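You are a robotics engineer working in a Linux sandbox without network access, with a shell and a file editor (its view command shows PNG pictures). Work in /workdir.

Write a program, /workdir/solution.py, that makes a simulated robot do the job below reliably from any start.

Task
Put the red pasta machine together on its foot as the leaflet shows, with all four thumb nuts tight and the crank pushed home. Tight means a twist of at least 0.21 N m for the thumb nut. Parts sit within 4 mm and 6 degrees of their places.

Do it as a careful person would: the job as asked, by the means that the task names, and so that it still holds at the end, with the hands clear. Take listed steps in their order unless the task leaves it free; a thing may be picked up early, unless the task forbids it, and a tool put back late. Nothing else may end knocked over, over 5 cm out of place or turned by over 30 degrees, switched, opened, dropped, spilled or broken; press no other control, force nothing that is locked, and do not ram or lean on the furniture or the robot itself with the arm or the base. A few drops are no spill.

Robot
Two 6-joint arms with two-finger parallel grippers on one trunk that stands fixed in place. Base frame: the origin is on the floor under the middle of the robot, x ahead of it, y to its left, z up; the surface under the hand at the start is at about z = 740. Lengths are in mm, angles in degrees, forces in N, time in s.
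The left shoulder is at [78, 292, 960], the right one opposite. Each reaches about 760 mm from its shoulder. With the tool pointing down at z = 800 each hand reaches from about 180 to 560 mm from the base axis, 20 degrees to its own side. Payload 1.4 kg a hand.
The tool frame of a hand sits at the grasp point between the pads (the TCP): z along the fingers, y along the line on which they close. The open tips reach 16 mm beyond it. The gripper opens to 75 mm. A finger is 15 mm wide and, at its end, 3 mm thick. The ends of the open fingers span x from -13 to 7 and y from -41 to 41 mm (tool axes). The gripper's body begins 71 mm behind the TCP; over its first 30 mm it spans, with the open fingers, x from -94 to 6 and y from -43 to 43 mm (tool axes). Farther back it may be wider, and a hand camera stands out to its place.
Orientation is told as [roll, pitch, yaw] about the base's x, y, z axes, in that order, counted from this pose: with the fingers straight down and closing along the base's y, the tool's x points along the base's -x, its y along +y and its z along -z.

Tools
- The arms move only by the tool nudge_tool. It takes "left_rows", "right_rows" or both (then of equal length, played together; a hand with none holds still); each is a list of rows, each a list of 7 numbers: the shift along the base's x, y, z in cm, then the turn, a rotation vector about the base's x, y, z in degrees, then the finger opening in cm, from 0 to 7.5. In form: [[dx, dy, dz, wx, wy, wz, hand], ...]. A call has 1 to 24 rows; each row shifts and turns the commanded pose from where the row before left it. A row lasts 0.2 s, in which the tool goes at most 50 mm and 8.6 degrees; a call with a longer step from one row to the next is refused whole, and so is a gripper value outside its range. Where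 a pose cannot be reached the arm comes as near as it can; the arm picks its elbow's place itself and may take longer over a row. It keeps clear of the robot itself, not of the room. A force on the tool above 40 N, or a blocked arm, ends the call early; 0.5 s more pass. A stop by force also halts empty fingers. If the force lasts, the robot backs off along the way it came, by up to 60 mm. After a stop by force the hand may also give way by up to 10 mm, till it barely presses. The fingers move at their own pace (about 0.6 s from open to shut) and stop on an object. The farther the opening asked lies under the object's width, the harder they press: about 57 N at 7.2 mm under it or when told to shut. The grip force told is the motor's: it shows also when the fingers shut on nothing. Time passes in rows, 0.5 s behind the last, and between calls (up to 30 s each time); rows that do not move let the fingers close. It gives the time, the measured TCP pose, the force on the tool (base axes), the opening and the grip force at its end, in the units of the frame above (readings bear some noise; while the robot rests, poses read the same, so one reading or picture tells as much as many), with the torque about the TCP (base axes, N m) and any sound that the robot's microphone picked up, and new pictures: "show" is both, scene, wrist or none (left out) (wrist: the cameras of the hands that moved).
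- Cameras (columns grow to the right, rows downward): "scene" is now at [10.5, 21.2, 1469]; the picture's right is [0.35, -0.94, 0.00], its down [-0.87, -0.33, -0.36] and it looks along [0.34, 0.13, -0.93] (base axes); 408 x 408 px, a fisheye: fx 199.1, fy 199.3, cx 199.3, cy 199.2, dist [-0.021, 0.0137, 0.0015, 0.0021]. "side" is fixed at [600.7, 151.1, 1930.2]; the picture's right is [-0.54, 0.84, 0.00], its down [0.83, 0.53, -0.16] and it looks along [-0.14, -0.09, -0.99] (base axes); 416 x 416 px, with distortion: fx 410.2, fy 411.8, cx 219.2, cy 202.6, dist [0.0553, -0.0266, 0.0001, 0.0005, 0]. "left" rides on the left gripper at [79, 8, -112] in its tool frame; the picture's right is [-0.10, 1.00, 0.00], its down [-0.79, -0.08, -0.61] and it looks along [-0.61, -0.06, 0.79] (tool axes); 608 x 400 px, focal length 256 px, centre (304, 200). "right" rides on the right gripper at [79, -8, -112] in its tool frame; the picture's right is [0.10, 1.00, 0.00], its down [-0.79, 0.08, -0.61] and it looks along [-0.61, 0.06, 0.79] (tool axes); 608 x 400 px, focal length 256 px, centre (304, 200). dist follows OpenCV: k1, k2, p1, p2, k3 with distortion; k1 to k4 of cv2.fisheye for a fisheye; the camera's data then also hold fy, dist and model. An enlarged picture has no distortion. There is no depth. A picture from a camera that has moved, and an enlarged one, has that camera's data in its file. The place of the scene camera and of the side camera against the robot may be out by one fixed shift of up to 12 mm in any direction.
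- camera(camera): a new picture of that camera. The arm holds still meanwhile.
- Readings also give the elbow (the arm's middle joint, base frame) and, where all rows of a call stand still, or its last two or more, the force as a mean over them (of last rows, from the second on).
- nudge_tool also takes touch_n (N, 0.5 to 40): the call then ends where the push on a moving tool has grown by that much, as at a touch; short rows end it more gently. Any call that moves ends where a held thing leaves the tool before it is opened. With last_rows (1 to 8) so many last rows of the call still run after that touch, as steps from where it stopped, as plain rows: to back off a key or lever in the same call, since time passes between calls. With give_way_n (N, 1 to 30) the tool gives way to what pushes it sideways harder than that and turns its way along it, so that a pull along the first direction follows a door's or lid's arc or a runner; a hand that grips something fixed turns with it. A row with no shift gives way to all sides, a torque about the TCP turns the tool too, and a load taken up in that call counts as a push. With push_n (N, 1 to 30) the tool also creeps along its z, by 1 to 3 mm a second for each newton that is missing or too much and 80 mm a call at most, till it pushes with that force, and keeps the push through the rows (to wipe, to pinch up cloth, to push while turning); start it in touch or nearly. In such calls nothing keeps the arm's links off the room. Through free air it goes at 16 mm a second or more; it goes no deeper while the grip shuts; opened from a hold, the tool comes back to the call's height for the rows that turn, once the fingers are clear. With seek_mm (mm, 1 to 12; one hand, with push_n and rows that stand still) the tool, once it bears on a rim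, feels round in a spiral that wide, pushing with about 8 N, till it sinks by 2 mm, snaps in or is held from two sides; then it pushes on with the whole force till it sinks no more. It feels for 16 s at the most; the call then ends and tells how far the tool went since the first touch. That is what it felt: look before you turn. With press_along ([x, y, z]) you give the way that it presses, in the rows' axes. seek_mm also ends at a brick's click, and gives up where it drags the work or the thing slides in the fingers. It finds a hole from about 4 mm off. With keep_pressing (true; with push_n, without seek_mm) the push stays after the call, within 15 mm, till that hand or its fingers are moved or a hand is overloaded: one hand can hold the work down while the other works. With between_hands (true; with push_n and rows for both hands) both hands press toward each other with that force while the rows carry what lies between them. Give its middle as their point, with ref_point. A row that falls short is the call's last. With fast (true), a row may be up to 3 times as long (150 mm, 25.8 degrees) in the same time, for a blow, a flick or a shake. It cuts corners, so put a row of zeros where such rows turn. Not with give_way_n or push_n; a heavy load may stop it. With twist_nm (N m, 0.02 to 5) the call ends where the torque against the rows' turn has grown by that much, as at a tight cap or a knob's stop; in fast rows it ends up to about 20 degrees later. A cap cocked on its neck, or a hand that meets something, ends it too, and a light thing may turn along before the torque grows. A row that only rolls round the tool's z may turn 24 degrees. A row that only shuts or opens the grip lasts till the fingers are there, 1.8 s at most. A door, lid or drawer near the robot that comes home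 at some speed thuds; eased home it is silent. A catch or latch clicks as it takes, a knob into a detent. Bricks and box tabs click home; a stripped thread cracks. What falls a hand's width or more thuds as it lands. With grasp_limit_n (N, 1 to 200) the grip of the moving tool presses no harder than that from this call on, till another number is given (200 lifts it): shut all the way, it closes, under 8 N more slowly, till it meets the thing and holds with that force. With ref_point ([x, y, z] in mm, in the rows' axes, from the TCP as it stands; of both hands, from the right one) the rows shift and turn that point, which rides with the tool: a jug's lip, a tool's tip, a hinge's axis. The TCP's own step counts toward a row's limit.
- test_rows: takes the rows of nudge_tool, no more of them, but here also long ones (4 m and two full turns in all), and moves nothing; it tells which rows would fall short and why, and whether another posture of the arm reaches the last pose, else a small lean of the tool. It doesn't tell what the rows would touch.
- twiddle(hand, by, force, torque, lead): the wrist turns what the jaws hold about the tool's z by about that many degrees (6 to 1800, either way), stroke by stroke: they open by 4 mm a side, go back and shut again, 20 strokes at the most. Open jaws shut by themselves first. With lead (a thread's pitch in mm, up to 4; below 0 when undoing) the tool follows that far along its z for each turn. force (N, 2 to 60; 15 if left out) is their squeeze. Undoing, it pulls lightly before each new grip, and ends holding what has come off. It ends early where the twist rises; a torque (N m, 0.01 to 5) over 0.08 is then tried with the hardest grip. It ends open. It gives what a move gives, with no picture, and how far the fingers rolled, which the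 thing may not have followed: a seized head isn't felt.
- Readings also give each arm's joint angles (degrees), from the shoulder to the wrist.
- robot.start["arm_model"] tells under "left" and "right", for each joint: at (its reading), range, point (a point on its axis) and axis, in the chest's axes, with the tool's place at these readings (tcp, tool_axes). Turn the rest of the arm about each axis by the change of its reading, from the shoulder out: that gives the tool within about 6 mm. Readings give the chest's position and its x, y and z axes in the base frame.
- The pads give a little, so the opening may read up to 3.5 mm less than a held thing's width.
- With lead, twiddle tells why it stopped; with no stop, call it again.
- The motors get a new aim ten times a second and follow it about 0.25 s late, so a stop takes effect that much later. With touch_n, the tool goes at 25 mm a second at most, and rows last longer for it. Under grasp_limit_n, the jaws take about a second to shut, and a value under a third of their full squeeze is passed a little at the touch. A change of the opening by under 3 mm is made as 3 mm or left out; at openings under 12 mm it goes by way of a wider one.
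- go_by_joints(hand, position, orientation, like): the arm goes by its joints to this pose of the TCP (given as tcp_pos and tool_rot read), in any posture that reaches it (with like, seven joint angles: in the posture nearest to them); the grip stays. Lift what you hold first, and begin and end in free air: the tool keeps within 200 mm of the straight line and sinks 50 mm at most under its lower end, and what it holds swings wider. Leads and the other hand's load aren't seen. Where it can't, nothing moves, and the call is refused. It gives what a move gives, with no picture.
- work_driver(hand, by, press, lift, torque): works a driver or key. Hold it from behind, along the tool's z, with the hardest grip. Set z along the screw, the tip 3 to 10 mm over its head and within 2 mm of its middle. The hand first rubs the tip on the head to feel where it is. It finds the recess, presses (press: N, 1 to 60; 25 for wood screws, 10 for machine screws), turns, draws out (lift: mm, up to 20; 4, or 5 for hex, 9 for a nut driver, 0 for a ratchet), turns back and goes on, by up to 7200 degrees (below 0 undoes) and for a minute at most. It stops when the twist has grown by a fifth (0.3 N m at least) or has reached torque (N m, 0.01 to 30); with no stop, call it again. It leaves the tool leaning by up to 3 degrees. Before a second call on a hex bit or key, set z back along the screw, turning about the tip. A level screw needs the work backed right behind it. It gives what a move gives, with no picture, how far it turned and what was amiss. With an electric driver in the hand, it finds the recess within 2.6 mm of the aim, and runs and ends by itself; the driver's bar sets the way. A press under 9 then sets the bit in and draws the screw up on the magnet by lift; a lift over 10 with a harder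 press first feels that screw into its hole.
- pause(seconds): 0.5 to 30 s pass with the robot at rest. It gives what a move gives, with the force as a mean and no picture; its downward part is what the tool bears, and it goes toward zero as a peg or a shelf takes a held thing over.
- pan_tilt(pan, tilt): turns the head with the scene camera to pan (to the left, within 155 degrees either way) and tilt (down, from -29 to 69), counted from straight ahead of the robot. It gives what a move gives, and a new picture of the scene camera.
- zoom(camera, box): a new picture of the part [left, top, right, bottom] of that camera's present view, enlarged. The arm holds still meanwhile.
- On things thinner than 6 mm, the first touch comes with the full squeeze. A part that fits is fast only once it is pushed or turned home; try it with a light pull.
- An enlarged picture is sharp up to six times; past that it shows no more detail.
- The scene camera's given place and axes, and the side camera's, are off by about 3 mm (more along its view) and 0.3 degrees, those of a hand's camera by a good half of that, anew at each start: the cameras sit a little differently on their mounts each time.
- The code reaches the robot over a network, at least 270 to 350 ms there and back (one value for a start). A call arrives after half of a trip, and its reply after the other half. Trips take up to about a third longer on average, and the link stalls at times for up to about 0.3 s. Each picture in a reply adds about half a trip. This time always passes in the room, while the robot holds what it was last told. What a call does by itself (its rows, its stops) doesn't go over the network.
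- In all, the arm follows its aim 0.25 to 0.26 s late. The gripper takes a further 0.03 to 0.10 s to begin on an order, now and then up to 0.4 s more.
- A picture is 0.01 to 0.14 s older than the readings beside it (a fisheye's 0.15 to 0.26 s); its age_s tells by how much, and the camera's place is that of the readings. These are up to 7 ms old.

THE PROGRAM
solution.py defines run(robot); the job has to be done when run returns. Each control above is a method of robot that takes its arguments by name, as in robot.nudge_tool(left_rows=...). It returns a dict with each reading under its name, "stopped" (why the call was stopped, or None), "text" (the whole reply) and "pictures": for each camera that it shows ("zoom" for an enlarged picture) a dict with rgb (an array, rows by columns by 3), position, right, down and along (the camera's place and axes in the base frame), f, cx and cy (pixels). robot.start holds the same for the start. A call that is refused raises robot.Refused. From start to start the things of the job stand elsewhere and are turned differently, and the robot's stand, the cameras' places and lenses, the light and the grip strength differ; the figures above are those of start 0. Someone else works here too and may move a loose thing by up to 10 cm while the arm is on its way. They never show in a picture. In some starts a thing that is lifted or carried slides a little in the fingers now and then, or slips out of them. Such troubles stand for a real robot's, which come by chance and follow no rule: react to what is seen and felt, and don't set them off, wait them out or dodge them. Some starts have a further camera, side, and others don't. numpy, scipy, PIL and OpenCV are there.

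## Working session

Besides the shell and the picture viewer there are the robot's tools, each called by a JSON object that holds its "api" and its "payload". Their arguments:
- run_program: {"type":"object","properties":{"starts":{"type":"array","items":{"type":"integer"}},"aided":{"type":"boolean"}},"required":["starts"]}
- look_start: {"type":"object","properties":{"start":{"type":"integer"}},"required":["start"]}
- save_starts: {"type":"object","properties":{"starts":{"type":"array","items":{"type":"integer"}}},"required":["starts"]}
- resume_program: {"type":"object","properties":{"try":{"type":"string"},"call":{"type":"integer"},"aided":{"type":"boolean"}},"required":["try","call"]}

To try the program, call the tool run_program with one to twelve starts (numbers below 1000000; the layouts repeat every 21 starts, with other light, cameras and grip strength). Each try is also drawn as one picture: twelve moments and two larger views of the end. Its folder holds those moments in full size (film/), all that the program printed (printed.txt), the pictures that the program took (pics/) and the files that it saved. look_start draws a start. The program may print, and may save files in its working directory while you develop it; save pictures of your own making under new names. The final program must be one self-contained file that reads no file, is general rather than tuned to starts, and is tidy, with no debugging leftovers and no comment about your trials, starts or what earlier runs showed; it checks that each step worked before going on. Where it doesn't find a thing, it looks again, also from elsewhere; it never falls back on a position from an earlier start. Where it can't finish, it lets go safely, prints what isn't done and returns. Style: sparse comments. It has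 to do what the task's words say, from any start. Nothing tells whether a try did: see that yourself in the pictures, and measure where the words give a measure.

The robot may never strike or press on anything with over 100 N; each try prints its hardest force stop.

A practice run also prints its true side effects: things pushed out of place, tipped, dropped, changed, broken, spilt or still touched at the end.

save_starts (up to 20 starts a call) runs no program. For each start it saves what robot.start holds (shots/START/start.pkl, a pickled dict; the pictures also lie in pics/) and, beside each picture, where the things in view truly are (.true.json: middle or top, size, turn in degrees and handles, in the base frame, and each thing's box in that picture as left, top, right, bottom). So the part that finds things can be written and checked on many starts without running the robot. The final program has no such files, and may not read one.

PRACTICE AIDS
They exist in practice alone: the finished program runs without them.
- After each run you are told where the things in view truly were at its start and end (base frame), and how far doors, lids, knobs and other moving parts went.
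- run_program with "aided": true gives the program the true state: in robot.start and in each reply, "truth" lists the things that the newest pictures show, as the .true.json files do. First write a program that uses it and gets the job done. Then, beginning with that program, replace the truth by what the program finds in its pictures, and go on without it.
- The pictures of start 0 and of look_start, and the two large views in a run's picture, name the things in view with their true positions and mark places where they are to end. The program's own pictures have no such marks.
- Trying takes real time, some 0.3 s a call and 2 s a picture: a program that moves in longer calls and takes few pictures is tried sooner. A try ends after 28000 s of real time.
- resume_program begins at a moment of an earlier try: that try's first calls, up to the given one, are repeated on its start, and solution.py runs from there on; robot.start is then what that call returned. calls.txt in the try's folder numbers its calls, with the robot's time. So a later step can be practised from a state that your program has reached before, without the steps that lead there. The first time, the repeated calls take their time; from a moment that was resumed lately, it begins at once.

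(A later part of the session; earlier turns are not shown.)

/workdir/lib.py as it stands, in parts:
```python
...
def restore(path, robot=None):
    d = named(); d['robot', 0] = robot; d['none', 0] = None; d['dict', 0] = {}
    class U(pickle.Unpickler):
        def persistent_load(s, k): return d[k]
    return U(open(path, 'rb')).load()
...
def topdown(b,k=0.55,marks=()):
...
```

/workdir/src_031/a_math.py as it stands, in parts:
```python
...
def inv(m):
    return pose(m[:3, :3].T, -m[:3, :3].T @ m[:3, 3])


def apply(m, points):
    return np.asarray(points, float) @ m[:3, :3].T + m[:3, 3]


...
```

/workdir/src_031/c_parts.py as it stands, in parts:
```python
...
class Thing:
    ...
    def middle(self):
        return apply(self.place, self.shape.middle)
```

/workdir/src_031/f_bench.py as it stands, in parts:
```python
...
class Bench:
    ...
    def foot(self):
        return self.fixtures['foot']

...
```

```bash
cd /workdir; cat src/h_eyes.py; cat lg.sh; cat mk.sh; cat x2.py; cat lib.py
```

```text
# ---------------------------------------------------------------- looking

class Eyes:
    """Takes pictures and reads from them where the arms, the machine and the parts are."""

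    def __init__(self, robot, bench, arms):
        self.robot, self.bench, self.arms = robot, bench, arms
        self.whole, self.head_shift = None, np.eye(4)

    def overview(self):
        """The whole table through the head camera, enlarged piece by piece."""
        whole = self.whole = self.robot.pan_tilt(pan=0, tilt=55)['pictures']['scene']
        pixels = to_pixels(whole, [(x, y, TABLE_Z) for x in (215, 500, 870) for y in (-700, 0, 700)])
        low, high, tile = pixels.min(0), pixels.max(0), whole['rgb'].shape[1] / 5
        xs, ys = (np.linspace(a, b - tile, int(np.ceil((b - a) / (0.9 * tile) - 0.1))) for a, b in zip(low, high))
        tiles = [self.robot.zoom(camera='scene', box=[*map(float, (x, y, x + tile, y + tile))])['pictures']['zoom']
                 for x in xs for y in ys]
        return View(stitched(whole, tiles), picture_place(whole))

    def survey(self):
        view = self.overview()
        told = view.place
        self.bench.survey(view)
        self.head_shift = view.place @ inv(told)

    def look(self, arm, points=None, margin=12.0):
        """A picture from a hand's camera, enlarged to the points if there are any."""
        size = arm.lens.size
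        low, high = np.zeros(2), size
        if points is not None:
            arm.lens.place = arm.camera()
            pixels, margin = arm.lens.pixels(points), margin * arm.lens.scale(points.mean(0))
            low, high = (pixels.min(0) - margin).clip(0, size), (pixels.max(0) + margin).clip(0, size)
        span = size * np.clip(((high - low) / size).max(), 0.2, 1)
        low = ((low + high - span) / 2).clip(0, size - span)
        picture = self.robot.zoom(camera=arm.name, box=[*map(float, low), *map(float, low + span)])['pictures']['zoom']
        return View(picture, arm.camera())

    def machine(self, but=None):
        return [self.bench.foot.body()] + [t.body() for t in self.bench.things if t.fitted and t is not but]

    def loose(self, arm, also=None):
        return [t.body() for t in self.bench.things if not t.fitted or t is also] + arm.gripper()

    def anchor(self, arm, view, but=None):
        """Sets the arm's error right by the machine in a picture; tells whether that worked."""
        bodies, screens = self.machine(but), self.loose(arm, but)
        centre = self.bench.foot.middle()
        doubt = 4 * arm.doubt(centre) + spread(EYE, 1, 1, 1, 0.3, 0.3, 0.3)
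        off = np.sqrt(np.trace(doubt[:3, :3])) / 2
        first = int(np.clip(2.5 * off * view.scale(centre), 7, 16))
        fit = view.fit(bodies, doubt, screens, reaches=(first, first * 2 // 3, 5, 4))
        if off > 6:
            shifts = itertools.product(range(-51, 52, 17), repeat=2)
            others = [view.fit(bodies, doubt, screens, pose(EYE, view.place[:3, :2] @ s), (16, 16, 11, 7, 4)) for s in shifts]
            fit = max([fit] + others, key=lambda f: (f.quality - 0.3) * f.count)
        if fit.quality < 0.72:
            others = [view.fit(bodies, doubt, screens, shifted(fit.motion, s * step), (14, 9, 5, 4))
                      for step in (view.place[:3, :3] * (4, 4, 7)).T for s in BOTH]
            fit = max([fit] + others, key=lambda f: f.quality + 0.04 * (f is fit))
        self.note(view, 'anchor', fit, bodies, screens)  # DEBUG
        if fit.quality < (0.55 if off > 6 else 0.4) or fit.count < (900 if off > 6 else 150):
            arm.error_cov = arm.error_cov + np.diag(arm.ERROR_SIGMAS ** 2) / 8 * (fit.count > 900 and off < 20)
            return False
        arm.learn(lambda error: arm.camera(error=error), inv(fit.motion) @ view.place, centre, fit.information)
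        view.place = inv(fit.motion) @ view.place
        return True

    def glance(self, point):
        """The machine round a point through the head camera, whose place is set right by it."""
        at, half = to_pixels(self.whole, apply(inv(self.head_shift), point)), self.whole['rgb'].shape[1] / 12
        picture = self.robot.zoom(camera='scene', box=[*map(float, at - half), *map(float, at + half)])['pictures']['zoom']
        view = View(picture, self.head_shift @ picture_place(picture))
        view.balls = np.array([(*apply(links[int(k)], centre), radius) for links in (arm.links() for arm in self.arms)
                               for k, *centre, radius in ARM_BALLS])
        screens = self.loose(self.arms[0]) + self.arms[1].gripper()
        fit = view.fit(self.machine(), spread(EYE, 2, 2, 2, 0.3, 0.3, 0.3), screens, reaches=(7, 5, 4))
        self.note(view, 'glance', fit, self.machine(), screens)  # DEBUG
        if fit.quality > 0.4 and fit.count > 200:
            self.head_shift, view.place = inv(fit.motion) @ self.head_shift, inv(fit.motion) @ view.place
        return view

    def gauge_fingers(self, arm, view):
        """Learns how the camera sits on the hand from the fingers in its picture."""
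        place_of = lambda error: nudged(arm.mount, error[9:15])
        view.place, fingers = place_of(arm.error), arm.gripper(np.eye(4))[:2]
        fit = view.fit(fingers, spread(EYE, 2.5, 2.5, 2.5, 0.25, 0.25, 0.25), reaches=(16, 12, 8, 5, 4))
        self.note(view, 'fingers', fit, fingers, [])  # DEBUG
        if fit.quality > 0.3:
            arm.learn(place_of, inv(fit.motion) @ view.place, fit.centre, fit.information, (0.6, 0.5))

    def level(self, arm, view, thing, fit):
        """A part that lies flat on the table tells how high and how upright the camera is."""
        flat = self.bench.rested(thing.shape, levelled(thing), thing.middle())
        off = offset(flat, thing.place)
        if norm(off[3:]) < 4 and abs(off[2]) < 14 and not self.bench.near_rack(thing.shape, thing.place):
            planar = fit.information[:, [0, 1, 5]]
            information = fit.information - planar @ np.linalg.solve(planar[[0, 1, 5]] + 1e-4 * EYE, planar.T)
            seen = flat @ inv(thing.place) @ view.place
            arm.learn(lambda error: arm.camera(error=error), seen, thing.middle(), information, (1.2, 0.8))
            thing.place, view.place = arm.camera() @ inv(view.place) @ thing.place, arm.camera()

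    def spot(self, arm, thing, doubt, trusting=True, again=True):
        """Finds a loose part afresh within some mm of where it was; tells whether it is there.

        A part that is hidden from here can only be taken on trust."""
        bench = self.bench
        if bench.in_machine(thing) and not any(giver.held for giver in self.arms):
            return self.fix(arm, thing)
        view = self.look(arm, apply(thing.place, thing.shape.corners), 12 + 2 * doubt)
        screens = bench.bodies([thing]) + arm.gripper()
        for giver in self.arms:
            if giver.held is thing:
                return self.spot_held(view, thing, screens + giver.gripper(), doubt)
        if not view.shows(thing.body(), screens):
            self.anchor(arm, self.look(arm))
            return trusting
        bench.prepare(view, screens)
        seen = bench.refind(view, thing, screens, doubt)
        seen.good |= seen.sharp
        askew = max(rest[2] @ seen.place[2, :3] for rest in RESTS[thing.kind]) < 0.95 and thing.kind not in ROUND
        if doubt > 3 and (thing.upset or askew or not seen.good or seen.quality < 0.62):
            others = [s for rest in RESTS[thing.kind] for s in bench.search(
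                view, thing.kind, bench.turns(thing.kind, rest), view.pixels(thing.middle()), 30, screens, 3)]
            log('     others', [(round(s.score), round(s.outline), s.good, s.place[2, :3]) for s in [seen] + others])  # DEBUG
            seen = max([seen] + others, key=lambda s: s.good * (1e4 + s.worth * (1.15 - 0.3 * askew if s is seen else 1)))
        self.note_sighting(view, thing, [seen], screens)  # DEBUG
        if seen.good:
            thing.place, thing.upset = seen.place, False
            if doubt > 3:
                self.level(arm, view, thing, seen.fit)
                if thing.kind in FRAMES:
                    bench.tell_frames_apart(view, [thing], arm.gripper())
        elif again and doubt > 3 and self.anchor(arm, self.look(arm)):
            return self.spot(arm, thing, doubt, trusting, False)
        return seen.good

    def spot_held(self, view, thing, screens, doubt):
        shifts = itertools.product(np.linspace(-2, 2, doubt) * doubt, repeat=2)
        starts = [thing.place] + [shifted(thing.place, view.place[:3, :2] @ shift) for shift in shifts]
        _, fit, place = max((self.weigh([view], thing, start, spread(EYE, *[doubt] * 3, 2, 2, 2), screens, 14) for start in starts),
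                            key=lambda r: r[0])
        self.note(view, 'held', Fit(place @ inv(thing.place), thing.middle(), 0, fit.quality, fit.count), [thing.body()], screens)  # DEBUG
        thing.place = place if fit.quality > 0.5 else thing.place
        return fit.quality > 0.5

    def weigh(self, views, thing, start, covariance, screens, first=10):
        """Fits a part from a start in one or two pictures: how much speaks for the outcome, the fit and the place."""
        fit = views[0].fit([(thing.shape, start)], covariance, screens, np.eye(4), (first, first * 2 // 3, 5, 4), *views[1:])
        place, rating = fit.motion @ start, 6 * (fit.quality - 0.4) * fit.count / views[0].scale(fit.centre)
        if MAIN_MATERIAL[thing.kind] in (RED, BRASS, BLUE):
            rating += sum(view.classify().colour_fit((thing.shape, place), screens) for view in views) * min(1, 20 / thing.shape.radius) ** 0.5
        return rating, fit, place

    def gauge_load(self, arm, view, slip=1.0, head=None):
        """Measures how the part sits in the hand; tells whether it is there, as far as can be seen."""
        thing, tool = arm.held, view.place @ inv(arm.camera()) @ arm.tool()
        screens, pinch, across = arm.gripper(tool) + self.bench.bodies([thing]), apply(tool, PINCH), tool[:3, 1]
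        reach = lever(apply(tool @ arm.last_seen, thing.shape.middle) - pinch)
        swing = 4 * (min(slip, 1.2) if thing.kind == 'scraper' else slip)
        doubt = reach @ spread(tool, 2.5 * slip, 1.2, 2.5 * slip, 1.5 * slip, swing, 1.5 * slip) @ reach.T
        views, first = [view] + [head] * bool(head), int(np.clip(3 * slip * view.scale(pinch), 6, 18))
        if not any(view.shows((thing.shape, tool @ arm.last_seen), screens, 0.1) for view in views):
            log('     load hidden')  # DEBUG
            return True
        pads = apply(tool, [(-1, s * arm.width / 2, z) for s in BOTH for z in (15, 9, 3)])

        def rated(start, reach):
            rating, fit, place = self.weigh(views, thing, start, doubt, screens, reach)
            loose = thing.shape.distance(apply(inv(place), pads)).reshape(2, 3).min(1).max()
            return rating / (1 + (max(loose, 0) / 6) ** 4), fit, place

        rating, fit, place = rated(tool @ arm.last_seen, first)
        for _ in range(3):
            down = unit(np.cross(across, place[:3, np.argmax((thing.shape.high - thing.shape.low) * (1 - np.abs(across @ place[:3, :3])))]))
            slides, turns = [(3, 0), (0, 3)], (5, 10, 16) * bool(head)
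            if fit.quality < 0.66:
                slides, turns = slides + [(8, 0), (14, 0), (20, 0), (0, 8), (6, 4), (6, -4)], (5, 10, 16, 24, 33, 45, 60)
            twists = [np.r_[s * (a * np.cross(down, across) + b * down), 0, 0, 0] for s in BOTH for a, b in slides if a < thing.shape.radius / 2]
            twists += [np.r_[0, 0, 0, s * a * across] for s in BOTH for a in turns]
            starts = [nudged(place, twist, pinch) for twist in twists] + [tool @ arm.as_taken]
            other = max((rated(start, max(first, 12)) for start in starts), key=lambda o: o[0])
            if other[1].quality < 0.5 or other[0] < rating * (1.01 if head or other[1].quality > fit.quality + 0.04 else 1.15):
                break
            rating, fit, place = other
        self.note(view, 'load', Fit(place @ inv(tool @ arm.last_seen), apply(tool @ arm.last_seen, thing.shape.middle), 0, fit.quality, fit.count), [(thing.shape, tool @ arm.last_seen)], screens)  # DEBUG
        if head: overlay(head, 'headload', [([(thing.shape, place)], (255, 255, 0))], screens)  # DEBUG
        if fit.quality < 0.4:
            return False
        # in_hand also takes up what the picture tells of the hand's place beyond the arm's error.
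        arm.last_seen, arm.in_hand = inv(tool) @ place, inv(arm.tool()) @ place
        arm.carry()
        return True

    def fix(self, arm, thing, least=0.5):
        """Finds a part in or on the machine near where it is thought to be, with two cameras; tells whether it is there."""
        view = self.look(arm, apply(thing.place, thing.shape.corners), 40)
        self.anchor(arm, view)
        views, screens = [view, self.glance(thing.middle())], self.bench.bodies([thing]) + arm.gripper()
        rating, fit, place = self.weigh(views, thing, thing.place, spread(EYE, 1.2, 1.2, 1.5, 1, 1, 1), screens)
        for size in (8, 5, 3):
            if fit.quality > 0.66:
                break
            turns = np.clip(size * 70 / thing.shape.radius * np.array([1, 2, 1]), 0, 35)
            starts = [nudged(place, RANDOM.normal(size=6) * np.r_[size, size, size, turns], apply(place, thing.shape.middle))
                      for _ in range(30)]
            doubt = spread(EYE, 5, 5, 5, 5, 8, 5)
            rough = sorted((self.weigh(views[1:], thing, start, doubt, screens, 12) for start in starts), key=lambda r: -r[0])
            other = max((self.weigh(views, thing, r[2], doubt, screens, 16) for r in rough[:8]), key=lambda r: r[0])
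            rating, fit, place = other if other[0] > rating + 0.25 * abs(rating) else (rating, fit, place)
        self.note(view, 'fix', Fit(place @ inv(thing.place), thing.middle(), 0, fit.quality, fit.count), [thing.body()], screens)  # DEBUG
        overlay(views[1], 'headfix', [([(thing.shape, place)], (255, 255, 0))], screens)  # DEBUG
        if fit.quality > least:
            thing.place = place
        return fit.quality > least

    def find_fallen(self, arm, thing, place):
        """Looks for a part that has left the hand over the machine; tells whether it lies there."""
        for fall in (3, 15, 30, 50, 75):
            thing.place = shifted(place, -fall * UP)
            if self.bench.in_machine(thing) and self.fix(arm, thing, 0.6):
                return True
        return False

    def check_seat(self, arm, thing, seat):
        """Looks at a part that has been let go; tells whether it sits as it should."""
        thing.place, thing.fitted = seat, False
        if not self.fix(arm, thing):
            raise Lost(thing)
        if misfit(thing, seat) < 1:
            thing.place, thing.fitted = seat, True
        return thing.fitted

    def gauge_stud(self, arm, seat):
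        """A nut's seat, set right by the tip of its stud, which has play in the yoke."""
        view = self.look(arm, apply(seat, SHAPES['nut'].corners), 32)
        self.anchor(arm, view)
        fit = view.fit([(SHAPES['stud'], seat)], spread(EYE, 0.8, 0.8, 0.12, 0.01, 0.01, 0.01),
                       self.machine()[1:] + self.loose(arm), reaches=(12, 8, 5, 4))
        self.note(view, 'stud', fit, [(SHAPES['stud'], seat)], self.machine()[1:] + self.loose(arm))  # DEBUG
        return shifted(seat, fit.twist[:3] * (fit.quality > 0.6))

    def gauge_nut(self, arm, nut, seat):
        """Measures how high a nut stands on its stud; tells whether it is seen there."""
        view = self.look(arm, apply(nut.place, nut.shape.corners), 60)
        self.anchor(arm, view, nut)
        screens = self.bench.bodies([nut]) + arm.gripper()
        fits = [view.fit([(nut.shape, seat)], spread(EYE, 0.5, 0.5, 4, 0.7, 0.7, 10), screens, shifted(np.eye(4), z * UP), (7, 5, 4))
                for z in (0, 2, 4, 6)]
        fit = max(fits, key=lambda f: f.quality)
        self.note(view, 'nut', fit, [(nut.shape, seat)], screens)  # DEBUG
        if fit.quality > 0.55:
            nut.place = shifted(seat, np.clip(0.3 * (nut.place - seat)[2, 3] + 0.7 * fit.twist[2], 0, 8) * UP)
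        return fit.quality > 0.55

    def gauge_crank(self, arm, crank, seat):
        """Measures how far the crank stands out and how it hangs."""
        view = self.look(arm, apply(seat, crank.shape.corners), 40)
        self.anchor(arm, view, crank)
        views, screens = [view, self.glance(crank.middle())], self.bench.bodies([crank]) + arm.gripper()
        starts = [seat @ pose(rx(3) @ ry(a), (0, -out, 0.8)) for a in range(-24, 25, 6) for out in (2.5, 6, 10)]
        doubt = spread(seat, 2, 2.5, 0.6, 1.5, 4, 1)
        _, fit, place = max((self.weigh(views, crank, start, doubt, screens) for start in starts), key=lambda r: r[0])
        self.note(view, 'crank', Fit(place @ inv(seat), crank.middle(), 0, fit.quality, fit.count), [(crank.shape, seat)], screens)  # DEBUG
        overlay(views[1], 'headcrank', [([(crank.shape, place)], (255, 255, 0))], screens)  # DEBUG
        if fit.quality < 0.5:
            raise Lost(crank)
        crank.place = place
        log('   crank', offset(inv(seat) @ crank.place, np.eye(4)), true_of('crank', crank.middle()))  # DEBUG
        return offset(inv(seat) @ crank.place, np.eye(4))

    def find_missing(self, view, screens, sway=0.0):
        for fallen in (False, True):
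            if self.bench.missing():
                found = self.bench.discover(view, screens, sway, fallen)
                for thing in found:
                    thing.upset = thing.unproven = True
                log('   found', [(t.kind, t.middle(), t.place[2, :3]) for t in found], 'missing', self.bench.missing())  # DEBUG
        overlay(view, 'review', [(self.bench.bodies(), (255, 255, 0))], screens)  # DEBUG

    def review(self, view):
        """Forgets the loose parts that a picture doesn't show where they were."""
        bench = self.bench
        for thing in [t for t in bench.things if not t.fitted and not bench.in_machine(t)]:
            others = bench.bodies([thing])
            if view.inside(view.pixels(thing.middle()), 20):
                bench.prepare(view, others)
                seen = bench.settle(view, thing.kind, thing.place, others, 3)
                if seen.shown > 0.5 and not seen.good:
                    log('   forgot', thing.kind, thing.middle(), seen.agreement, seen.quality)  # DEBUG
                    bench.things.remove(thing)

    def look_round(self, arm):
        """Looks for the missing parts through a hand's camera, enlarging its picture piece by piece."""
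        self.anchor(arm, self.look(arm))
        for corner in itertools.product((0, 0.275, 0.55), (0.1, 0.55)):
            box = np.r_[corner, np.add(corner, 0.45)] * np.tile(arm.lens.size, 2)
            view = View(self.robot.zoom(camera=arm.name, box=box.tolist())['pictures']['zoom'], arm.camera())
            self.find_missing(view, arm.gripper(), 4)

    def look_over(self):
        view = self.overview()
        fit = view.fit(self.machine(), spread(EYE, 10, 10, 10, 0.4, 0.4, 0.4), reaches=(6, 4, 4),
                       start=inv(self.head_shift))
        view.place = inv(fit.motion) @ view.place
        self.review(view)
        self.find_missing(view, [])
#!/bin/bash
# lg.sh run from to [pattern]
awk -v a=$2 -v b=$3 '$1 ~ /^[0-9]+$/ && $1>=a && $1<=b' /workdir/runs/$1/log.txt | grep -E "${4:-.}" | sed -E 's/array//g; s/ +/ /g; s/\[ /[/g; s/ \]/]/g' | cut -c1-170
#!/bin/bash
# usage: mk.sh '{"until":10}' [extra.py]
cd /workdir; echo "${1:-{\}}" > setup.json; cat src/*.py dev.py $2 > solution.py; python -c "import ast;ast.parse(open('solution.py').read())"; python -m pyflakes solution.py 2>/dev/null | grep -v 'redefinition\|imported but' | head
def fetch_job(job):
    def step(self, slot):
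        if self.clear_back(): return False
        P = self.planner
        rated = [(min((c[0] for _, c, _ in P.pickable(t, P.grasps(t.kind), t.place).values()), default=99), t) for t in self.bench.things if t.kind != 'nut' and not t.fitted]
        hard = [t for c, t in sorted(rated, key=lambda r: -r[0]) if c > 90]
        log('hard', [(t.kind, t.middle().round(), round(c)) for c, t in rated if c > 12])
        if any(self.fetch([t]) for t in hard): return False
        flat = [t for t in self.bench.things if t.kind == 'scraper' and abs(t.place[2, 2]) < 0.5]
        if not flat: raise Done()
        job.to_do = [s for st in STEPS for s in st]; Job.step = step0
        return False
    step0 = Job.step; Job.step = step
    job.work()
import glob,pickle,sys,time,os
exec(''.join(open(f).read() for f in sorted(glob.glob('/workdir/src/*.py'))))
np.set_printoptions(precision=2,suppress=True,linewidth=200)
from truth import truth
from mont import mont
def load(p):
    d=pickle.load(open(p+'.pkl','rb'));d['rgb']=cv2.imread(p+'.png')[:,:,::-1].copy();return d
NAMES={'dial side frame':'dial frame','crank side frame':'crank frame','dough chute':'chute','steel roller':'roller','brass bearing':'bearing','thumb nut':'nut'}
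def true_things(s):
    out=[]
    for t in truth(s):
        k=NAMES.get(t['name'],t['name']);R=rz(t['yaw']+(270 if k=='crank frame' else 90))
        if k=='crank':R=R@ry(-90)
        m=SHAPES[k].middle.copy()
        if 'frame' in k:m[1]=6
        th=Thing(k,pose(R,np.array(t['centre'])-R@m));th.tilt=t['tilt'];out.append(th)
    return out
def draw(v,bodies,screens=(),k=1,im=None,col=(255,255,0)):
    if im is None: im=cv2.resize(v.rgb[:,:,::-1],None,fx=k,fy=k,interpolation=cv2.INTER_CUBIC)
    for p in v.edges(bodies,screens)[1]: cv2.circle(im,tuple(((p+.5)*k*8-4).astype(int)),5,col,-1,cv2.LINE_AA,3)
    return im
class FakeRobot:
    def __init__(s,n): s.start=pickle.load(open(f'/workdir/shots/{n}/start.pkl','rb'))
KNOWN={}
def world(s):
    T,F,table,walls=pickle.load(open(f'/workdir/sv/{s}.world','rb'));b=Bench();b.things=[Thing(k,p) for k,p in T];b.fixtures={k:Thing(k,p) for k,p in F.items()};b.table,b.walls=table,walls
    r=FakeRobot(s);P=Planner(b,[Arm(r,h) for h in SIDES]);P.known=KNOWN;return b,P
def lean(T): return round(angle(T[:3,2],-UP))
def named():
    d = {('shape', k): v for k, v in SHAPES.items()}; d.update({('finger', k): v for k, v in FINGERS.items()}); d['rail', 0] = RAIL
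    d.update({('class', k): v for k, v in globals().items() if isinstance(v, type)}); return d
def restore(path, robot=None):
    d = named(); d['robot', 0] = robot; d['none', 0] = None; d['dict', 0] = {}
    class U(pickle.Unpickler):
        def persistent_load(s, k): return d[k]
    return U(open(path, 'rb')).load()
def zoomfile(run,n):
    calls=[l.split() for l in open(f'{run}/calls.txt')];zs=[int(c[0]) for c in calls if c[-1]=='zoom'];fs=sorted(glob.glob(f'{run}/pics/*_zoom.png'),key=lambda f:int(os.path.basename(f).split('_')[0]))
    return fs[zs.index(n)-(len(zs)-len(fs))]
def noted(path):
    d=restore(path);run=os.path.dirname(os.path.dirname(path));n=int(os.path.basename(path)[:4])
    d['view']=View(dict(rgb=cv2.imread(zoomfile(run,n))[:,:,::-1].copy(),f=d['f'],cx=d['centre'][0]+.5,cy=d['centre'][1]+.5),d['place']);return d
def log(*a): print(*a)
def topdown(b,k=0.55,marks=()):
    im=np.full((int(680*k),int(1300*k),3),40,np.uint8)
    px=lambda p: np.int32(np.c_[(650-p[:,1])*k,(880-p[:,0])*k])
    pl,h=b.table; cv2.fillConvexPoly(im,px(apply(pl,[(h[0],h[1],0),(h[0],-h[1],0),(-h[0],-h[1],0),(-h[0],h[1],0)])),(80,110,80))
    col={RED:(40,40,200),BRASS:(30,190,230),BLUE:(255,90,30),BLACK:(0,0,0),WOOD:(90,140,190),PALE:(210,210,210),MIRROR:(210,210,210)}
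    for sh,pl in b.bodies():
        for p in sorted(sh.pieces,key=lambda p:apply(pl,p.corners)[:,2].max()): cv2.fillConvexPoly(im,cv2.convexHull(px(apply(pl,p.corners))),col[p.material])
    for s in (1,-1): cv2.circle(im,tuple(px(np.array([[60,300*s]]))[0].tolist()),int(680*k),(150,150,0),1)
    for m in marks: cv2.circle(im,tuple(px(np.array([m]))[0].tolist()),14,(255,0,255),1)
    return im
def moves(run):
    out=[];f=open(f'/workdir/runs/{run}/moves.pk','rb')
    while True:
        try: out.append(pickle.load(f))
        except EOFError: return out
def scatter(x,y,c,title,xr,yr,cr=(40,120),w=250,h=230):
    im=np.full((h,w,3),255,np.uint8);px=lambda a,b:(int((a-xr[0])/(xr[1]-xr[0])*w),int(h-(b-yr[0])/(yr[1]-yr[0])*h))
    for k in range(-9,10):
        col=(120,120,120) if k==0 else (225,225,225)
        cv2.line(im,px(k,yr[0]),px(k,yr[1]),col);cv2.line(im,px(xr[0],k),px(xr[1],k),col)
    for a,b,v in zip(x,y,c): cv2.circle(im,px(a,b),2,cv2.applyColorMap(np.uint8([[np.clip((v-cr[0])/(cr[1]-cr[0]),0,1)*255]]),cv2.COLORMAP_JET)[0,0].tolist(),-1)
    cv2.putText(im,title,(3,12),0,0.42,(0,0,0));cv2.rectangle(im,(0,0),(w-1,h-1),(0,0,0));return im
```

```bash
cd /workdir; ./lg.sh 031_start71 20 62 | cut -c1-220 | head -70; ls runs | tail -8
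```

```text
 20 59 travel left 19 rows; miss [0.02 0.1 -0.33 0.49 0.72 0.48] [-0.11 1.68 -0.25] bias [0.08 -0.23 -0.15 -0.06 -0.04 -0.2]
 21 59 spot [(([-0.59, -5.71, 1.48, -0.49, -0.34, 2.48]), 'agree 0.87 q 0.82 shown 0.37')]
 23 62 spot [(([-1.1 , 2.49, 1.73, 0.72, 0.4 , -0.61]), 'agree 0.83 q 0.85 shown 0.33')]
 23 62 at 14 miss in tool [-0.84 0.08 3.9 -0.31 -0.78 -0.31]
 25 66 pulse [0.23 0. 0. 0.34 0.9 0.5] got [0.29 -0. 0.01 0.39 0.81 0.59]
 25 66 at 0 miss in tool [-0.6 -0.98 0.12 -0.25 0.52 0.05]
 26 67 width 13.3 of 14
 28 69 load [1.64 -6.7 -1.78 -0.33 0.09 -0.74] q 0.77 n 1257
 30 77 travel left 23 rows; miss [-0.11 -0.16 0.12 0.1 -0.09 -0.28] [-0.06 0.94 0.24] bias [0.1 -0.2 -0.27 0.01 0.01 0.06]
 31 77 load [-0.61 1.02 0.29 0.29 0.28 0.13] q 0.82 n 1373
 32 80 set down at [3.28 -3.74 1.39 -0.82 -0.93 -0.05]
 35 84 spot [(([1.38, 1.7 , 1.2 , -0.75, -0.08, 6.58]), 'agree 0.85 q 0.77 shown 1.00')]
 35 84 CHECKPOINT 19
 35 84 == drag nut right [615.8 5.94 748.5] [-0. -30. 0.] cost 104.0
 35 84 cpu 21.0
 36 106 reset moved [0.04 -0.06 0.07 0.02 -0.03 0.01]
 37 110 travel left 13 rows; miss [0.2 0.1 -0.18 0.1 0.11 0.29] [0.29 -0.5 0.54] bias [0.05 -0.26 -0.16 0.04 -0.02 -0.01]
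 38 111 reset moved [-0.03 0.15 0.11 -0.16 0.17 -0.1]
 39 115 travel right 13 rows; miss [-0.16 0.18 0.55 -0.25 -0.27 0.07] [-0.76 -0.66 -3.46] bias [0. -0.18 -0.05 -0.22 0.24 -0.12]
 40 115 fingers [0.72 -0.71 -0.72 0.3 -0.2 0.43] q 0.67 n 1165
 41 115 anchor [-1.18 -12.26 -17.62 -1.93 2.57 1.43] q 0.77 n 2093
 41 115 cpu 2.3
 42 123 travel right 13 rows; miss [-0.09 0.25 -0.26 0.04 0.09 0.07] [1.22 -0.26 -0.25] bias [0.03 -0.24 0.01 -0.23 0.21 -0.14]
 43 123 anchor [0.95 -0.11 0.89 0.06 0.6 -0.12] q 0.79 n 2562
 44 129 travel right 20 rows; miss [0.17 -0.15 0.41 -0.54 0.42 -0.16] [0.3 0.24 -0.81] bias [-0.02 -0.2 -0.09 -0.09 0.11 -0.1]
 45 129 anchor [-0.54 1.65 2.26 -0.04 0.9 -0.39] q 0.74 n 2225
 45 129 TROUBLE out of reach
 45 129 CHECKPOINT 19
 45 129 == drag nut left [615.8 5.94 748.5] [-0. -15. 0.] cost 231.5
 45 129 cpu 30.0
 46 163 travel right 12 rows; miss [-0.12 -0.34 0.1 0.18 -0.3 -0.3] [-1.49 0.45 0.3] bias [0.01 -0.12 -0.12 -0.14 0.18 -0.02]
 47 169 travel left 22 rows; miss [0.26 -0.69 0.39 -1.42 0.05 0.27] [3.78 -5.31 7.19] bias [-0.01 -0.08 -0.25 0.34 -0.03 -0.08]
 49 169 anchor [2.88 -2.59 4.26 0.15 -0.08 0.35] q 0.74 n 2822
 49 169 TROUBLE the nut is not as it seemed
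 49 169 CHECKPOINT 19
 50 175 travel left 21 rows; miss [-0.08 0.23 -0.57 0.69 -0.13 -0.12] [-0.35 0.2 0.39] bias [0.01 -0.14 -0.11 0.16 0. -0.05]
 51 179 travel right 10 rows; miss [-0.21 0.01 -0.13 0.09 0.42 0.32] [-0.43 -2.22 0.6] bias [0.06 -0.12 -0.08 -0.16 0.08 -0.1]
 60 180 forgot bearing [309.07 23.92 755.18] 0.12998592073223503 0.44646840523561876
 60 180 found [('bearing', ([309.89, 29.99, 755.]), ([-0., 0., 1.]))] missing []
 60 180 == dial frame left from [467.72 198.02 770.95] to [508.36 86.48 788.] cost 4.5 final 1 rough 0 gap 9 lean 18 18 slant [0. 0. 0.] pinch [-16. 0. 54.] [0. 1. 0.]
 60 180 cpu 22.0
 61 210 travel left 13 rows; miss [-0.16 -0.3 0.84 0.41 0.07 -0.22] [-5.74 2.91 -2.05] bias [0.05 -0.07 -0.32 0.06 -0.02 0.]
 62 210 spot [(([-1.25, -1.69, -1.51, -0.25, 0.37, -0.67]), 'agree 0.92 q 0.84 shown 1.00')]
 62 210 frames [(3018, 171, -26), (2370, 133, 154), (2879, 173, -26), (2693, 138, 154)]
030_start18
030_start39
030_start47
030_start60
031_start67
031_start68
031_start71
031_start72
```

```bash
cd /workdir; export OMP_NUM_THREADS=1 OPENBLAS_NUM_THREADS=1; ls runs/031_start71 | head -20; ls runs/031_start71/ck_* | head -8; ./lg.sh 031_start71 0 19 | cut -c1-200 | head -20; cat > t_l8.py <<'E'
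from lib import *
cks=sorted(glob.glob('runs/031_start71/ck_*.pk'))
print(cks[:5])
job=restore(cks[1]);b=job.bench
print(b.foot.place)
for t in b.things: print(t.kind,t.middle(),apply(inv(b.foot.place),t.middle()))
cv2.imwrite('v/a.png',topdown(b,0.9))
E
python t_l8.py; cat src/b_shapes.py | sed -n 1,92p
```

```text
calls.txt
ck_0011.pk
ck_0035.pk
ck_0045.pk
ck_0049.pk
ck_0084.pk
ck_0088.pk
ck_0107.pk
ck_0153.pk
ck_0164.pk
ck_0180.pk
ck_0214.pk
ck_0242.pk
ck_0315.pk
ck_0340.pk
ck_0363.pk
ck_0414.pk
ck_0438.pk
ck_0473.pk
ck_0493.pk
runs/031_start71/ck_0011.pk
runs/031_start71/ck_0035.pk
runs/031_start71/ck_0045.pk
runs/031_start71/ck_0049.pk
runs/031_start71/ck_0084.pk
runs/031_start71/ck_0088.pk
runs/031_start71/ck_0107.pk
runs/031_start71/ck_0153.pk
 11 10 frames [(4588, 252, -26), (3026, 165, 154), (4606, 246, -26), (3632, 168, 154)]
 11 10 frames [(2157, 244, -27), (2120, 191, 153), (2657, 255, -27), (2401, 193, 153)]
 11 10 CHECKPOINT 19
 11 10 == bearing left from [554. 123.39 754.99] to [305. 25. 740.] cost 8.1 final 0 rough 0 gap 9 lean 36 36 slant [0. 0. 0.] pinch [6.5 0. 21.] [-0. -1. -0.]
 11 10 cpu 20.7
 12 36 reset moved [0.18 -0.06 -0.17 -0.01 0.11 -0.21]
 13 40 travel left 13 rows; miss [-0.06 -0.08 0.05 -0.02 0.1 -0.2] [0.28 0.83 0.28] bias [0.11 -0.11 -0.33 -0.08 0.27 -0.15]
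 14 40 fingers [1.7 -1. -2.5 0.11 -0.4 0.19] q 0.73 n 1103
 15 40 anchor [14.15 -7.42 5.99 -2.57 -1.6 1.87] q 0.78 n 2026
 15 40 cpu 2.5
 16 47 travel left 13 rows; miss [-0.01 0.48 -0.19 -0.34 0.41 -0.15] [2.54 -0.24 -1.35] bias [0.11 -0.23 -0.28 0. 0.17 -0.11]
 17 47 anchor [1.27 -0.88 4.13 -0.57 0.14 0.35] q 0.80 n 2590
 18 53 travel left 20 rows; miss [0.1 -0.13 -0.19 -0.25 0.13 -0.11] [1.29 -0.98 2.38] bias [0.09 -0.2 -0.23 0.06 0.14 -0.08]
 19 53 anchor [-0.53 -0.59 0.81 -0.28 0.41 0.19] q 0.77 n 2157
['runs/031_start71/ck_0011.pk', 'runs/031_start71/ck_0035.pk', 'runs/031_start71/ck_0045.pk', 'runs/031_start71/ck_0049.pk', 'runs/031_start71/ck_0084.pk']
[[  1.     0.     0.   508.2 ]
 [ -0.     1.     0.    -0.52]
 [  0.     0.     1.   788.  ]
 [  0.     0.     0.     1.  ]]
dial frame [467.72 198.02 770.95] [-40.85 198.47 -17.05]
yoke [351.43 397.52 760.45] [-157.51  397.74  -27.55]
yoke [530.94 327.5  760.45] [ 22.13 328.06 -27.55]
crank frame [ 711.04 -306.31  770.95] [ 203.42 -305.41  -17.05]
bearing [521.57 415.64 755.  ] [ 12.59 416.18 -33.  ]
bearing [309.07  23.92 755.18] [-199.17   24.07  -32.82]
bearing [522.92 474.48 755.  ] [ 13.84 475.03 -33.  ]
bearing [584.61 476.95 754.99] [ 75.51 477.61 -33.01]
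scraper [ 419.22 -270.1   755.53] [ -88.47 -269.74  -32.47]
scraper [ 456.34 -269.49  755.53] [ -51.35 -269.07  -32.47]
crank [ 505.2  -442.66  749.87] [  -2.17 -442.14  -38.13]
hopper [340.67 209.37 757.69] [-167.92  209.58  -30.31]
chute [396.1   17.7  757.78] [-112.13   18.01  -30.22]
roller [ 319.33 -271.51  760.36] [-188.36 -271.34  -27.64]
roller [ 694.54 -153.03  752.38] [ 186.63 -152.16  -35.62]
nut [ 418.89 -441.95  748.49] [ -88.48 -441.6   -39.51]
nut [ 518.75 -296.84  748.5 ] [  11.11 -296.3   -39.5 ]
nut [ 603.69 -376.85  748.49] [  96.19 -376.15  -39.51]
nut [615.8    5.94 748.5 ] [107.59   6.66 -39.5 ]

# ---------------------------------------------------------------- shapes

GREEN, RED, BRASS, BLUE, BLACK, WOOD, PALE, MIRROR, ANY = range(9)


class Piece:
    """A convex solid of one material."""

    def __init__(self, points, material):
        hull = ConvexHull(np.asarray(points, float))
        _, first, face = np.unique(hull.equations.round(4) + 0.0, axis=0, return_index=True, return_inverse=True)
        self.normals, self.levels = hull.equations[first, :3], -hull.equations[first, 3]
        self.corners, self.material = hull.points[hull.vertices], material
        self.low, self.high = self.corners.min(0), self.corners.max(0)
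        self.edges = [(*hull.points[np.delete(hull.simplices[i], k)], self.normals[face[i]], self.normals[face[j]])
                      for i, near in enumerate(hull.neighbors) for k, j in enumerate(near)
                      if i < j and face[i] != face[j]]

    def distance(self, points):
        outside = norm(np.maximum(self.low - points, points - self.high).clip(0), axis=-1)
        return np.maximum((points @ self.normals.T - self.levels).max(-1), np.where(outside > 0, outside, -np.inf))


def box(x, y, z, material):
    return Piece(list(itertools.product(x, y, z)), material)


def prism(outline, span, axis, material):
    return Piece([np.insert(np.array(p, float), axis, s) for p in outline for s in span], material)


def ring(centre, radius, axis, sides=20):
    a = (np.arange(sides) + 0.5) * 2 * np.pi / sides
    return np.insert(radius * np.c_[np.cos(a), np.sin(a)], axis, 0, 1) + centre


def lathe(centre, profile, axis, material, sides=20):
    return Piece(np.vstack([ring(centre + EYE[axis] * at, r, axis, sides) for at, r in profile]), material)


def loop(points, normal, closed=True):
    """A line drawn on a face: the rim of a hole, a pocket or a slot."""
    points = np.asarray(points, float)
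    ends = zip(points, np.roll(points, -1, 0)) if closed else zip(points, points[1:])
    return [(a, b, np.array(normal, float), np.array(normal, float)) for a, b in ends]


class Shape:
    """Convex pieces with points sampled along their outer edges."""

    def __init__(self, pieces, lines=(), step=2.5):
        self.pieces = pieces
        corners = np.vstack([p.corners for p in pieces])
        self.low, self.high = corners.min(0), corners.max(0)
        self.middle, self.radius = (self.low + self.high) / 2, norm(self.high - self.low) / 2
        self.corners, self.materials = corners, np.unique([p.material for p in pieces])
        rows = []
        for drawn, edges in [(0, p.edges) for p in pieces] + [(1, lines)]:
            for a, b, n1, n2 in edges:
                n = int(np.ceil(norm(b - a) / step))
                rows += [np.r_[a + (b - a) * (i + 0.5) / n, unit(b - a), n1, n2, drawn, norm(b - a) / n]
                         for i in range(n)]
        rows = np.array(rows)
        at, tangent, n1, drawn = rows[:, :3], rows[:, 3:6], rows[:, 6:9], rows[:, 12] > 0
        around = np.radians(np.arange(16) * 22.5 + 11.25)[:, None, None]
        probes = at + 0.15 * (n1 * np.cos(around) + np.cross(tangent, n1) * np.sin(around))
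        filled = (self.distance(probes) < 0).sum(0)
        self.crease = drawn | (filled > 8) | (np.sum(n1 * rows[:, 9:12], 1) < 0.85)
        keep = drawn | (filled < 15) & ((filled != 8) | ~self.crease)
        rows, self.crease = rows[keep], self.crease[keep]
        self.at, self.tangent, self.n1, self.n2 = (rows[:, i:i + 3] for i in (0, 3, 6, 9))
        self.length = rows[:, 13]

    def distance(self, points):
        return np.min([p.distance(points) for p in self.pieces], 0)

    def cast(self, origin, rays):
        """How far each ray runs till it meets the shape, and the material there."""
        depth, material = np.full(len(rays), np.inf), np.full(len(rays), ANY)
        rays = np.where(np.abs(rays) < 1e-9, 1e-9, rays)
        for p in self.pieces:
            a, b = (p.low - origin) / rays, (p.high - origin) / rays
            near = np.flatnonzero(np.minimum(a, b).max(1).clip(0) <= np.maximum(a, b).min(1))
            if len(near):
                slope = rays[near] @ p.normals.T
                t = (p.levels - p.normals @ origin) / np.where(np.abs(slope) < 1e-12, 1e-12, slope)
                enter, leave = np.where(slope < 0, t, 0).max(1), np.where(slope >= 0, t, np.inf).min(1)
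                hit = (enter < leave) & (enter < depth[near])
                depth[near[hit]], material[near[hit]] = enter[hit], p.material
        return depth, material
```

```bash
cd /workdir; cat src/c_parts.py; cat src/d_arm.py | sed -n 1,130p
```

```text
# ---------------------------------------------------------------- the machine

STUD_X, STUD_Y, STUD_TOP = 43.0, 87.0, 103.5
STUD = [(0, 3), (STUD_TOP - 2, 3), (STUD_TOP, 2)]
FRAME_TOP, YOKE_TOP, ROLLER_X, FOOT_HEIGHT = 62.0, 94.0, 13.5, 48.0
BOTH = (-1, 1)


def foot_shape():
    pieces = [box((-60, 60), (-102, 102), (-8, 0), PALE), box((-85, 85), (-105, 105), (-FOOT_HEIGHT, -8), WOOD)]
    for a in BOTH:
        pieces.append(box((a * 27, a * 30.7), (-55.4, 55.4), (0, 4), PALE))
        for b in BOTH:
            pieces += [lathe((a * STUD_X, b * STUD_Y, 0), STUD, 2, PALE),
                       lathe((a * 73.3, b * 80, 0), [(-8, 3.9), (-5.4, 3.9)], 2, PALE)]
    return Shape(pieces)


def frame_shape(boss_radius, boss_material):
    lines = loop(ring((0, 23, 30), 5.4, 1), (0, 1, 0)) if boss_material == MIRROR else []
    for s in BOTH:
        a, b, c, d = s * 1.4, s * 25.6, s * 10.75, s * 16.25
        rim = [(c, -11), (c, -7.6), (a, -7.6), (a, 7.6), (b, 7.6), (b, -7.6), (d, -7.6), (d, -11)]
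        lines += loop([(*p, FRAME_TOP) for p in rim], UP, False) + loop(ring((s * STUD_X, 0, FRAME_TOP), 3.6, 2), UP)
        lines += loop([(c, -11, FRAME_TOP), (c, -11, 40), (d, -11, 40), (d, -11, FRAME_TOP)], (0, -1, 0), False)
    return Shape([box((-55, 55), (-11, 11), (0, FRAME_TOP), RED),
                  lathe((0, 0, 30), [(11, boss_radius), (23, boss_radius)], 1, boss_material)], lines)


def yoke_shape():
    pieces = [box((-55, 55), (-11, 11), (21, 31.8), RED), lathe((0, 0, 0), [(31.8, 3), (38, 3), (41, 1.6)], 2, PALE)]
    pieces += [box((s * 26.7, s * 55), (-11, 11), (0, 21), RED) for s in BOTH]
    return Shape(pieces, [e for s in BOTH for e in loop(ring((s * STUD_X, 0, 31.8), 4, 2), UP)])


def bearing_shape():
    pieces = [box((-11.5, 11.5), (-7, 7), (0, 11.2), BRASS)]
    for s in BOTH:
        prong = [(5.55, 11.2), (11.5, 11.2), (11.5, 30), (7.55, 30), (5.55, 26.8)]
        for outline in (prong, [(5.55, 11.2), (5.55, 14.5), (2.2, 11.2)]):
            pieces.append(prism([(s * x, z) for x, z in outline], (-7, 7), 1, BRASS))
    return Shape(pieces, step=1.2)


def hopper_shape():
    pieces, lines = [], []
    for s in BOTH:
        pieces += [prism([(s * 16.4, 0), (s * 13.6, 0), (s * 26.6, 35.6), (s * 29.4, 35.6)], (-70.1, 70.1), 1, PALE),
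                   prism([(16.4, 0), (-16.4, 0), (-29.4, 35.6), (29.4, 35.6)], (s * 70.1, s * 73.3), 1, PALE),
                   box((-11.1, 11.1), (s * 73.3, s * 97.4), (8.1, 11.3), PALE)]
        lines += loop(ring((0, s * STUD_Y, 11.3), 3.85, 2), UP)
    return Shape(pieces, lines)


def crank_shape():
    return Shape([lathe((0, 0, 0), [(0, 4), (20.4, 4), (21.4, 3)], 1, PALE),
                  lathe((0, 0, 0), [(-14, 9), (-13, 10), (-1, 10), (0, 9)], 1, PALE),
                  box((-5.6, 5.6), (-9.9, -5.2), (-63, -8), PALE),
                  lathe((0, 0, -58.4), [(-9.9, 6.6), (-12.9, 9.6), (-59.6, 9.6), (-64.6, 5.6)], 1, WOOD)], step=1.5)


def rack_shape():
    cleats = [box((x + a * gap, x + a * (gap + 4)), (b * 44, b * 56), (8, 12.5), WOOD)
              for x, gap in ((71.3, 2.6), (34, 2.6), (-13.6, 12), (-66.4, 12)) for a in BOTH for b in BOTH]
    return Shape([box((-90, 90), (-100, 100), (0, 8), WOOD)] + cleats, step=4)


SHAPES = {
    'leaflet': Shape([prism([(0, 0), (152, 264), (156, 264), (156, 0)], (-211.5, 211.5), 1, PALE)], step=6),
    'rack': rack_shape(),
    'machine': Shape([box((-57, 57), (-101, 101), (0, 112), RED)], step=50),
    'foot': foot_shape(),
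    'stud': Shape([lathe((0, 0, -YOKE_TOP), [(YOKE_TOP - 4, 3)] + STUD[1:], 2, PALE)], step=0.6),
    'dial frame': frame_shape(16, BLACK),
    'crank frame': frame_shape(11, MIRROR),
    'chute': Shape([prism([(-26, 0), (26, 0), (26, 35.5), (-26, 10)], (-74.5, 74.5), 1, PALE)]),
    'scraper': Shape([box((-2, 2), (-83, 83), (0, 11.2), BLUE), box((-2, 2), (-73, 73), (11.2, 15), BLUE)], step=1.5),
    'bearing': bearing_shape(),
    'roller': Shape([lathe((0, 0, 0), [(-h, r), (h, r)], 1, PALE, 32) for h, r in ((74, 12.5), (93, 4.9))]),
    'yoke': yoke_shape(),
    'nut': Shape([lathe((0, 0, 0), [(4.7, 14), (17, 14)], 2, BLACK, 12), lathe((0, 0, 0), [(0, 8), (4.7, 8)], 2, BRASS)],
                 loop(ring((0, 0, 17), 3.3, 2), UP), step=1.2),
    'hopper': hopper_shape(),
    'crank': crank_shape(),
}


# ---------------------------------------------------------------- the gripper

# Along a finger: z, the x of its sloping edge, and how far its inner and outer face lie from the pad's plane.
FINGER = np.array([(16, -6, 0, 2.8), (-5, -25, 0.7, 7.3), (-38, -65, 1.9, 18.5), (-64, -94, 2.8, 28)])
FINGER_EDGE = 6.0
FINGERS = {s: Shape([Piece([(x, s * y, z) for z, far, *faces in pair for x in (FINGER_EDGE, far) for y in faces], BLACK)
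                     for pair in zip(FINGER, FINGER[1:])], step=1.5) for s in BOTH}
TRUNK = Shape([box((-110, 166), (-460, 460), (780, 848), BLACK), box((-110, 112), (-460, 460), (848, 900), BLACK),
               box((-50, 50), (-50, 50), (900, 1550), BLACK)], step=200)
RAIL = Shape([box((-94, 7), (-46, 46), (-90, -62), BLACK)], step=20)


class Thing:
    def __init__(self, kind, place):
        self.become(kind, place)
        self.fitted = self.upset = self.unproven = False
        self.evidence, self.moves, self.failures = np.zeros((2, 2)), 0, []

    def become(self, kind, place):
        self.kind, self.place, self.shape = kind, place, SHAPES[kind]

    def body(self):
        return self.shape, self.place

    def shunned(self, arm, grips):
        """An extra cost for grips like those that have failed."""
        return sum(4.0 * (hand is arm) * (norm(grips[:, :3, 3] - grip[:3, 3], axis=1) < 10)
                   * (grips[:, :3, 2] @ grip[:3, 2] > 0.96) for hand, grip in self.failures)

    def middle(self):
        return apply(self.place, self.shape.middle)


# ---------------------------------------------------------------- kinematics

SIDES = {'left': 1, 'right': -1}
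DOWN = np.diag([-1.0, 1.0, -1.0])
TOOL = pose(DOWN, (-44, 0, -166.3))
JOINT_LOW = np.array([-148.0, -88, 22, -87, 3, -118])
JOINT_HIGH = np.array([173.0, 118, 174, 87, 177, 118])
ROW_UNITS = np.array([10.0, 10, 10, 1, 1, 1])
STIFFNESS = np.radians([80.0, 80, 80, 10, 10, 10])
LINK_WEIGHTS = [(1, (0, 0, 132), 13.7), (2, (122, 0, 55), 9.8), (3, (0, 0, -40), 4.4), (4, (0, 0, 0), 3.9),
                (6, (-30, 0, -110), 6.9)]


def hinge(axis, degrees, at):
    a = np.radians(degrees)
    i, j = (axis + 1) % 3, (axis + 2) % 3
    m = np.tile(pose(EYE, at), np.shape(a) + (1, 1))
    m[..., i, i] = m[..., j, j] = np.cos(a)
    m[..., j, i], m[..., i, j] = np.sin(a), -np.sin(a)
    return m


def chain(side, q):
    """The frames of the six links and of the tool, for one posture or an array of them."""
    q = np.moveaxis(np.asarray(q, float), -1, 0)
    steps = [hinge(2, -side * q[0], (60, 300 * side, 960)), hinge(1, q[1], (20, 0, 0)), hinge(1, q[2] - 90, (0, 0, 264)),
             hinge(1, q[3] - 90, (245, 0, 60)), hinge(0, side * (q[4] - 90), (0, 0, -74)),
             hinge(2, side * q[5], (0, 0, 0)), TOOL]
    return list(itertools.accumulate(steps, np.matmul))


def solve(side, tool):
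    """Joint angles for one tool pose or an array of them; nan out of reach."""
    flange = tool @ inv(TOOL)
    x, y, z = np.moveaxis(flange[..., :3, 3] - (60, 300 * side, 960), -1, 0)
    heading = np.degrees(np.arctan2(y, x))
    m = hinge(2, -heading, (0, 0, 0)) @ flange
    pitch = np.arctan2(m[..., 0, 2], m[..., 2, 2])
    roll, yaw = np.arcsin(np.clip(-m[..., 1, 2], -1, 1)), np.arctan2(m[..., 1, 0], m[..., 1, 1])
    out, up = np.hypot(x, y) - 20 + 74 * np.sin(pitch), z + 74 * np.cos(pitch)
    upper, fore = 264, np.hypot(245, 60)
    with np.errstate(invalid='ignore'):
        bend = np.arccos((out ** 2 + up ** 2 - upper ** 2 - fore ** 2) / (2 * upper * fore))
    shoulder = np.arctan2(out, up) - np.arctan2(fore * np.sin(bend), upper + fore * np.cos(bend))
    elbow = bend + np.arctan2(60, 245)
    return np.stack([-side * heading, *np.degrees([shoulder, elbow, pitch + np.pi - shoulder - elbow]),
                     90 + side * np.degrees(roll), side * np.degrees(yaw)], -1)


def jacobian(side, q, point):
    """The twist of a point that rides with the tool, per degree of each joint."""
    links = chain(side, q)
    axes = np.array([m[:3, k] * s for m, k, s in zip(links, (2, 1, 1, 1, 0, 2), (-side, 1, 1, 1, side, side))])
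    return np.c_[np.radians(np.cross(axes, point - np.array([m[:3, 3] for m in links[:6]]))), axes].T


def refined(side, q, sigma, tool):
    """Joint angles from a guess that is good to sigma, and a reading of the tool's pose."""
    scale = 1 / np.repeat((0.08, 0.04), 3)
    slope, miss = jacobian(side, q, tool[:3, 3]) * scale[:, None], offset(tool, chain(side, q)[6]) * scale
    return q + np.linalg.solve(slope.T @ slope + np.eye(6) / sigma ** 2, slope.T @ miss)


def torques(side, q, point, wrench):
    return np.degrees(jacobian(side, q, point)[:3].T @ wrench[:3]) / 1000 + jacobian(side, q, point)[3:].T @ wrench[3:]


def slack(q):
    """How many degrees the nearest joint has left; negative out of reach."""
    return np.nan_to_num(np.minimum(q - JOINT_LOW, JOINT_HIGH - q).min(-1), nan=-99)


def paced(path):
    """Waypoints along a path of postures, as far apart as the joints go briskly in a row, and closer at its ends."""
    gone = np.cumsum(np.abs(np.diff(path, axis=0, prepend=path[:1]) / (8, 9, 14, 16, 20, 22)).max(1))
    count = int(gone[-1]) + 1
    return np.array([np.interp(np.r_[np.arange(count) + 0.5, count] / count * gone[-1], gone, joint) for joint in path.T]).T


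def picture_place(picture):
    u, _, v = np.linalg.svd(np.array([picture['right'], picture['down'], picture['along']], float).T)
    return pose(u @ v, picture['position'])


# ---------------------------------------------------------------- an arm

class Trouble(Exception):
    """A step did not work out."""


class Slipped(Trouble):
    """A part has left the hand."""


class Arm:
    """Moves one arm against its friction and keeps track of how far its readings are from the truth."""

    # The error holds: joint offsets, shift of the base, twist of the camera, passing joint errors (play and flex).
    ERROR_SIGMAS = np.r_[1.5, 2.5, 2.5, 2.5, 1.5, 1.5, 8, 8, 5, 2, 2, 2, 0.25, 0.25, 0.25, [0.15] * 6]
    LEAST_STEP = np.array([0.06, 0.15, 0.35, 0.1, 0.06, 0.08])
    STEP_NOISE = np.array([0.08, 0.2, 0.45, 0.14, 0.08, 0.1])

    def __init__(self, robot, name):
        self.robot, self.name, self.side = robot, name, SIDES[name]
        self.error, self.error_cov = np.zeros(21), np.diag(self.ERROR_SIGMAS ** 2)
        self.command = self.read_tool(robot.start)
        self.lens = View(robot.start['pictures'][name], picture_place(robot.start['pictures'][name]))
        self.mount = inv(self.command) @ self.lens.place
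        self.q = solve(self.side, self.command)
        self.width = self.opening = min(75.0, robot.start[name + '_gripper_width'])
        self.bias, self.extra_band = np.array([0, -0.2, -0.15, -0.1, 0, 0]), np.zeros(6)
        self.pulse_leads = {way: np.zeros(6) for way in BOTH}
        self.held = self.in_hand = self.last_seen = self.as_taken = None
        self.weight, self.force, self.torque, self.calls = 0.0, np.zeros(3), np.zeros(3), 0
        self.parked, self.adrift = False, True

    def read_tool(self, reply):
        turn = Rotation.from_euler('xyz', reply[self.name + '_tool_rot'], degrees=True).as_matrix()
        return pose(turn @ DOWN, reply[self.name + '_tcp_pos'])

    def links(self, q=None, error=None):
        q, error = self.q if q is None else q, self.error if error is None else error
        shift = pose(EYE, error[6:9])
        return [shift @ m for m in chain(self.side, q + error[:6] + error[15:])]

    def tool(self, q=None):
        return self.links(q)[6]
```

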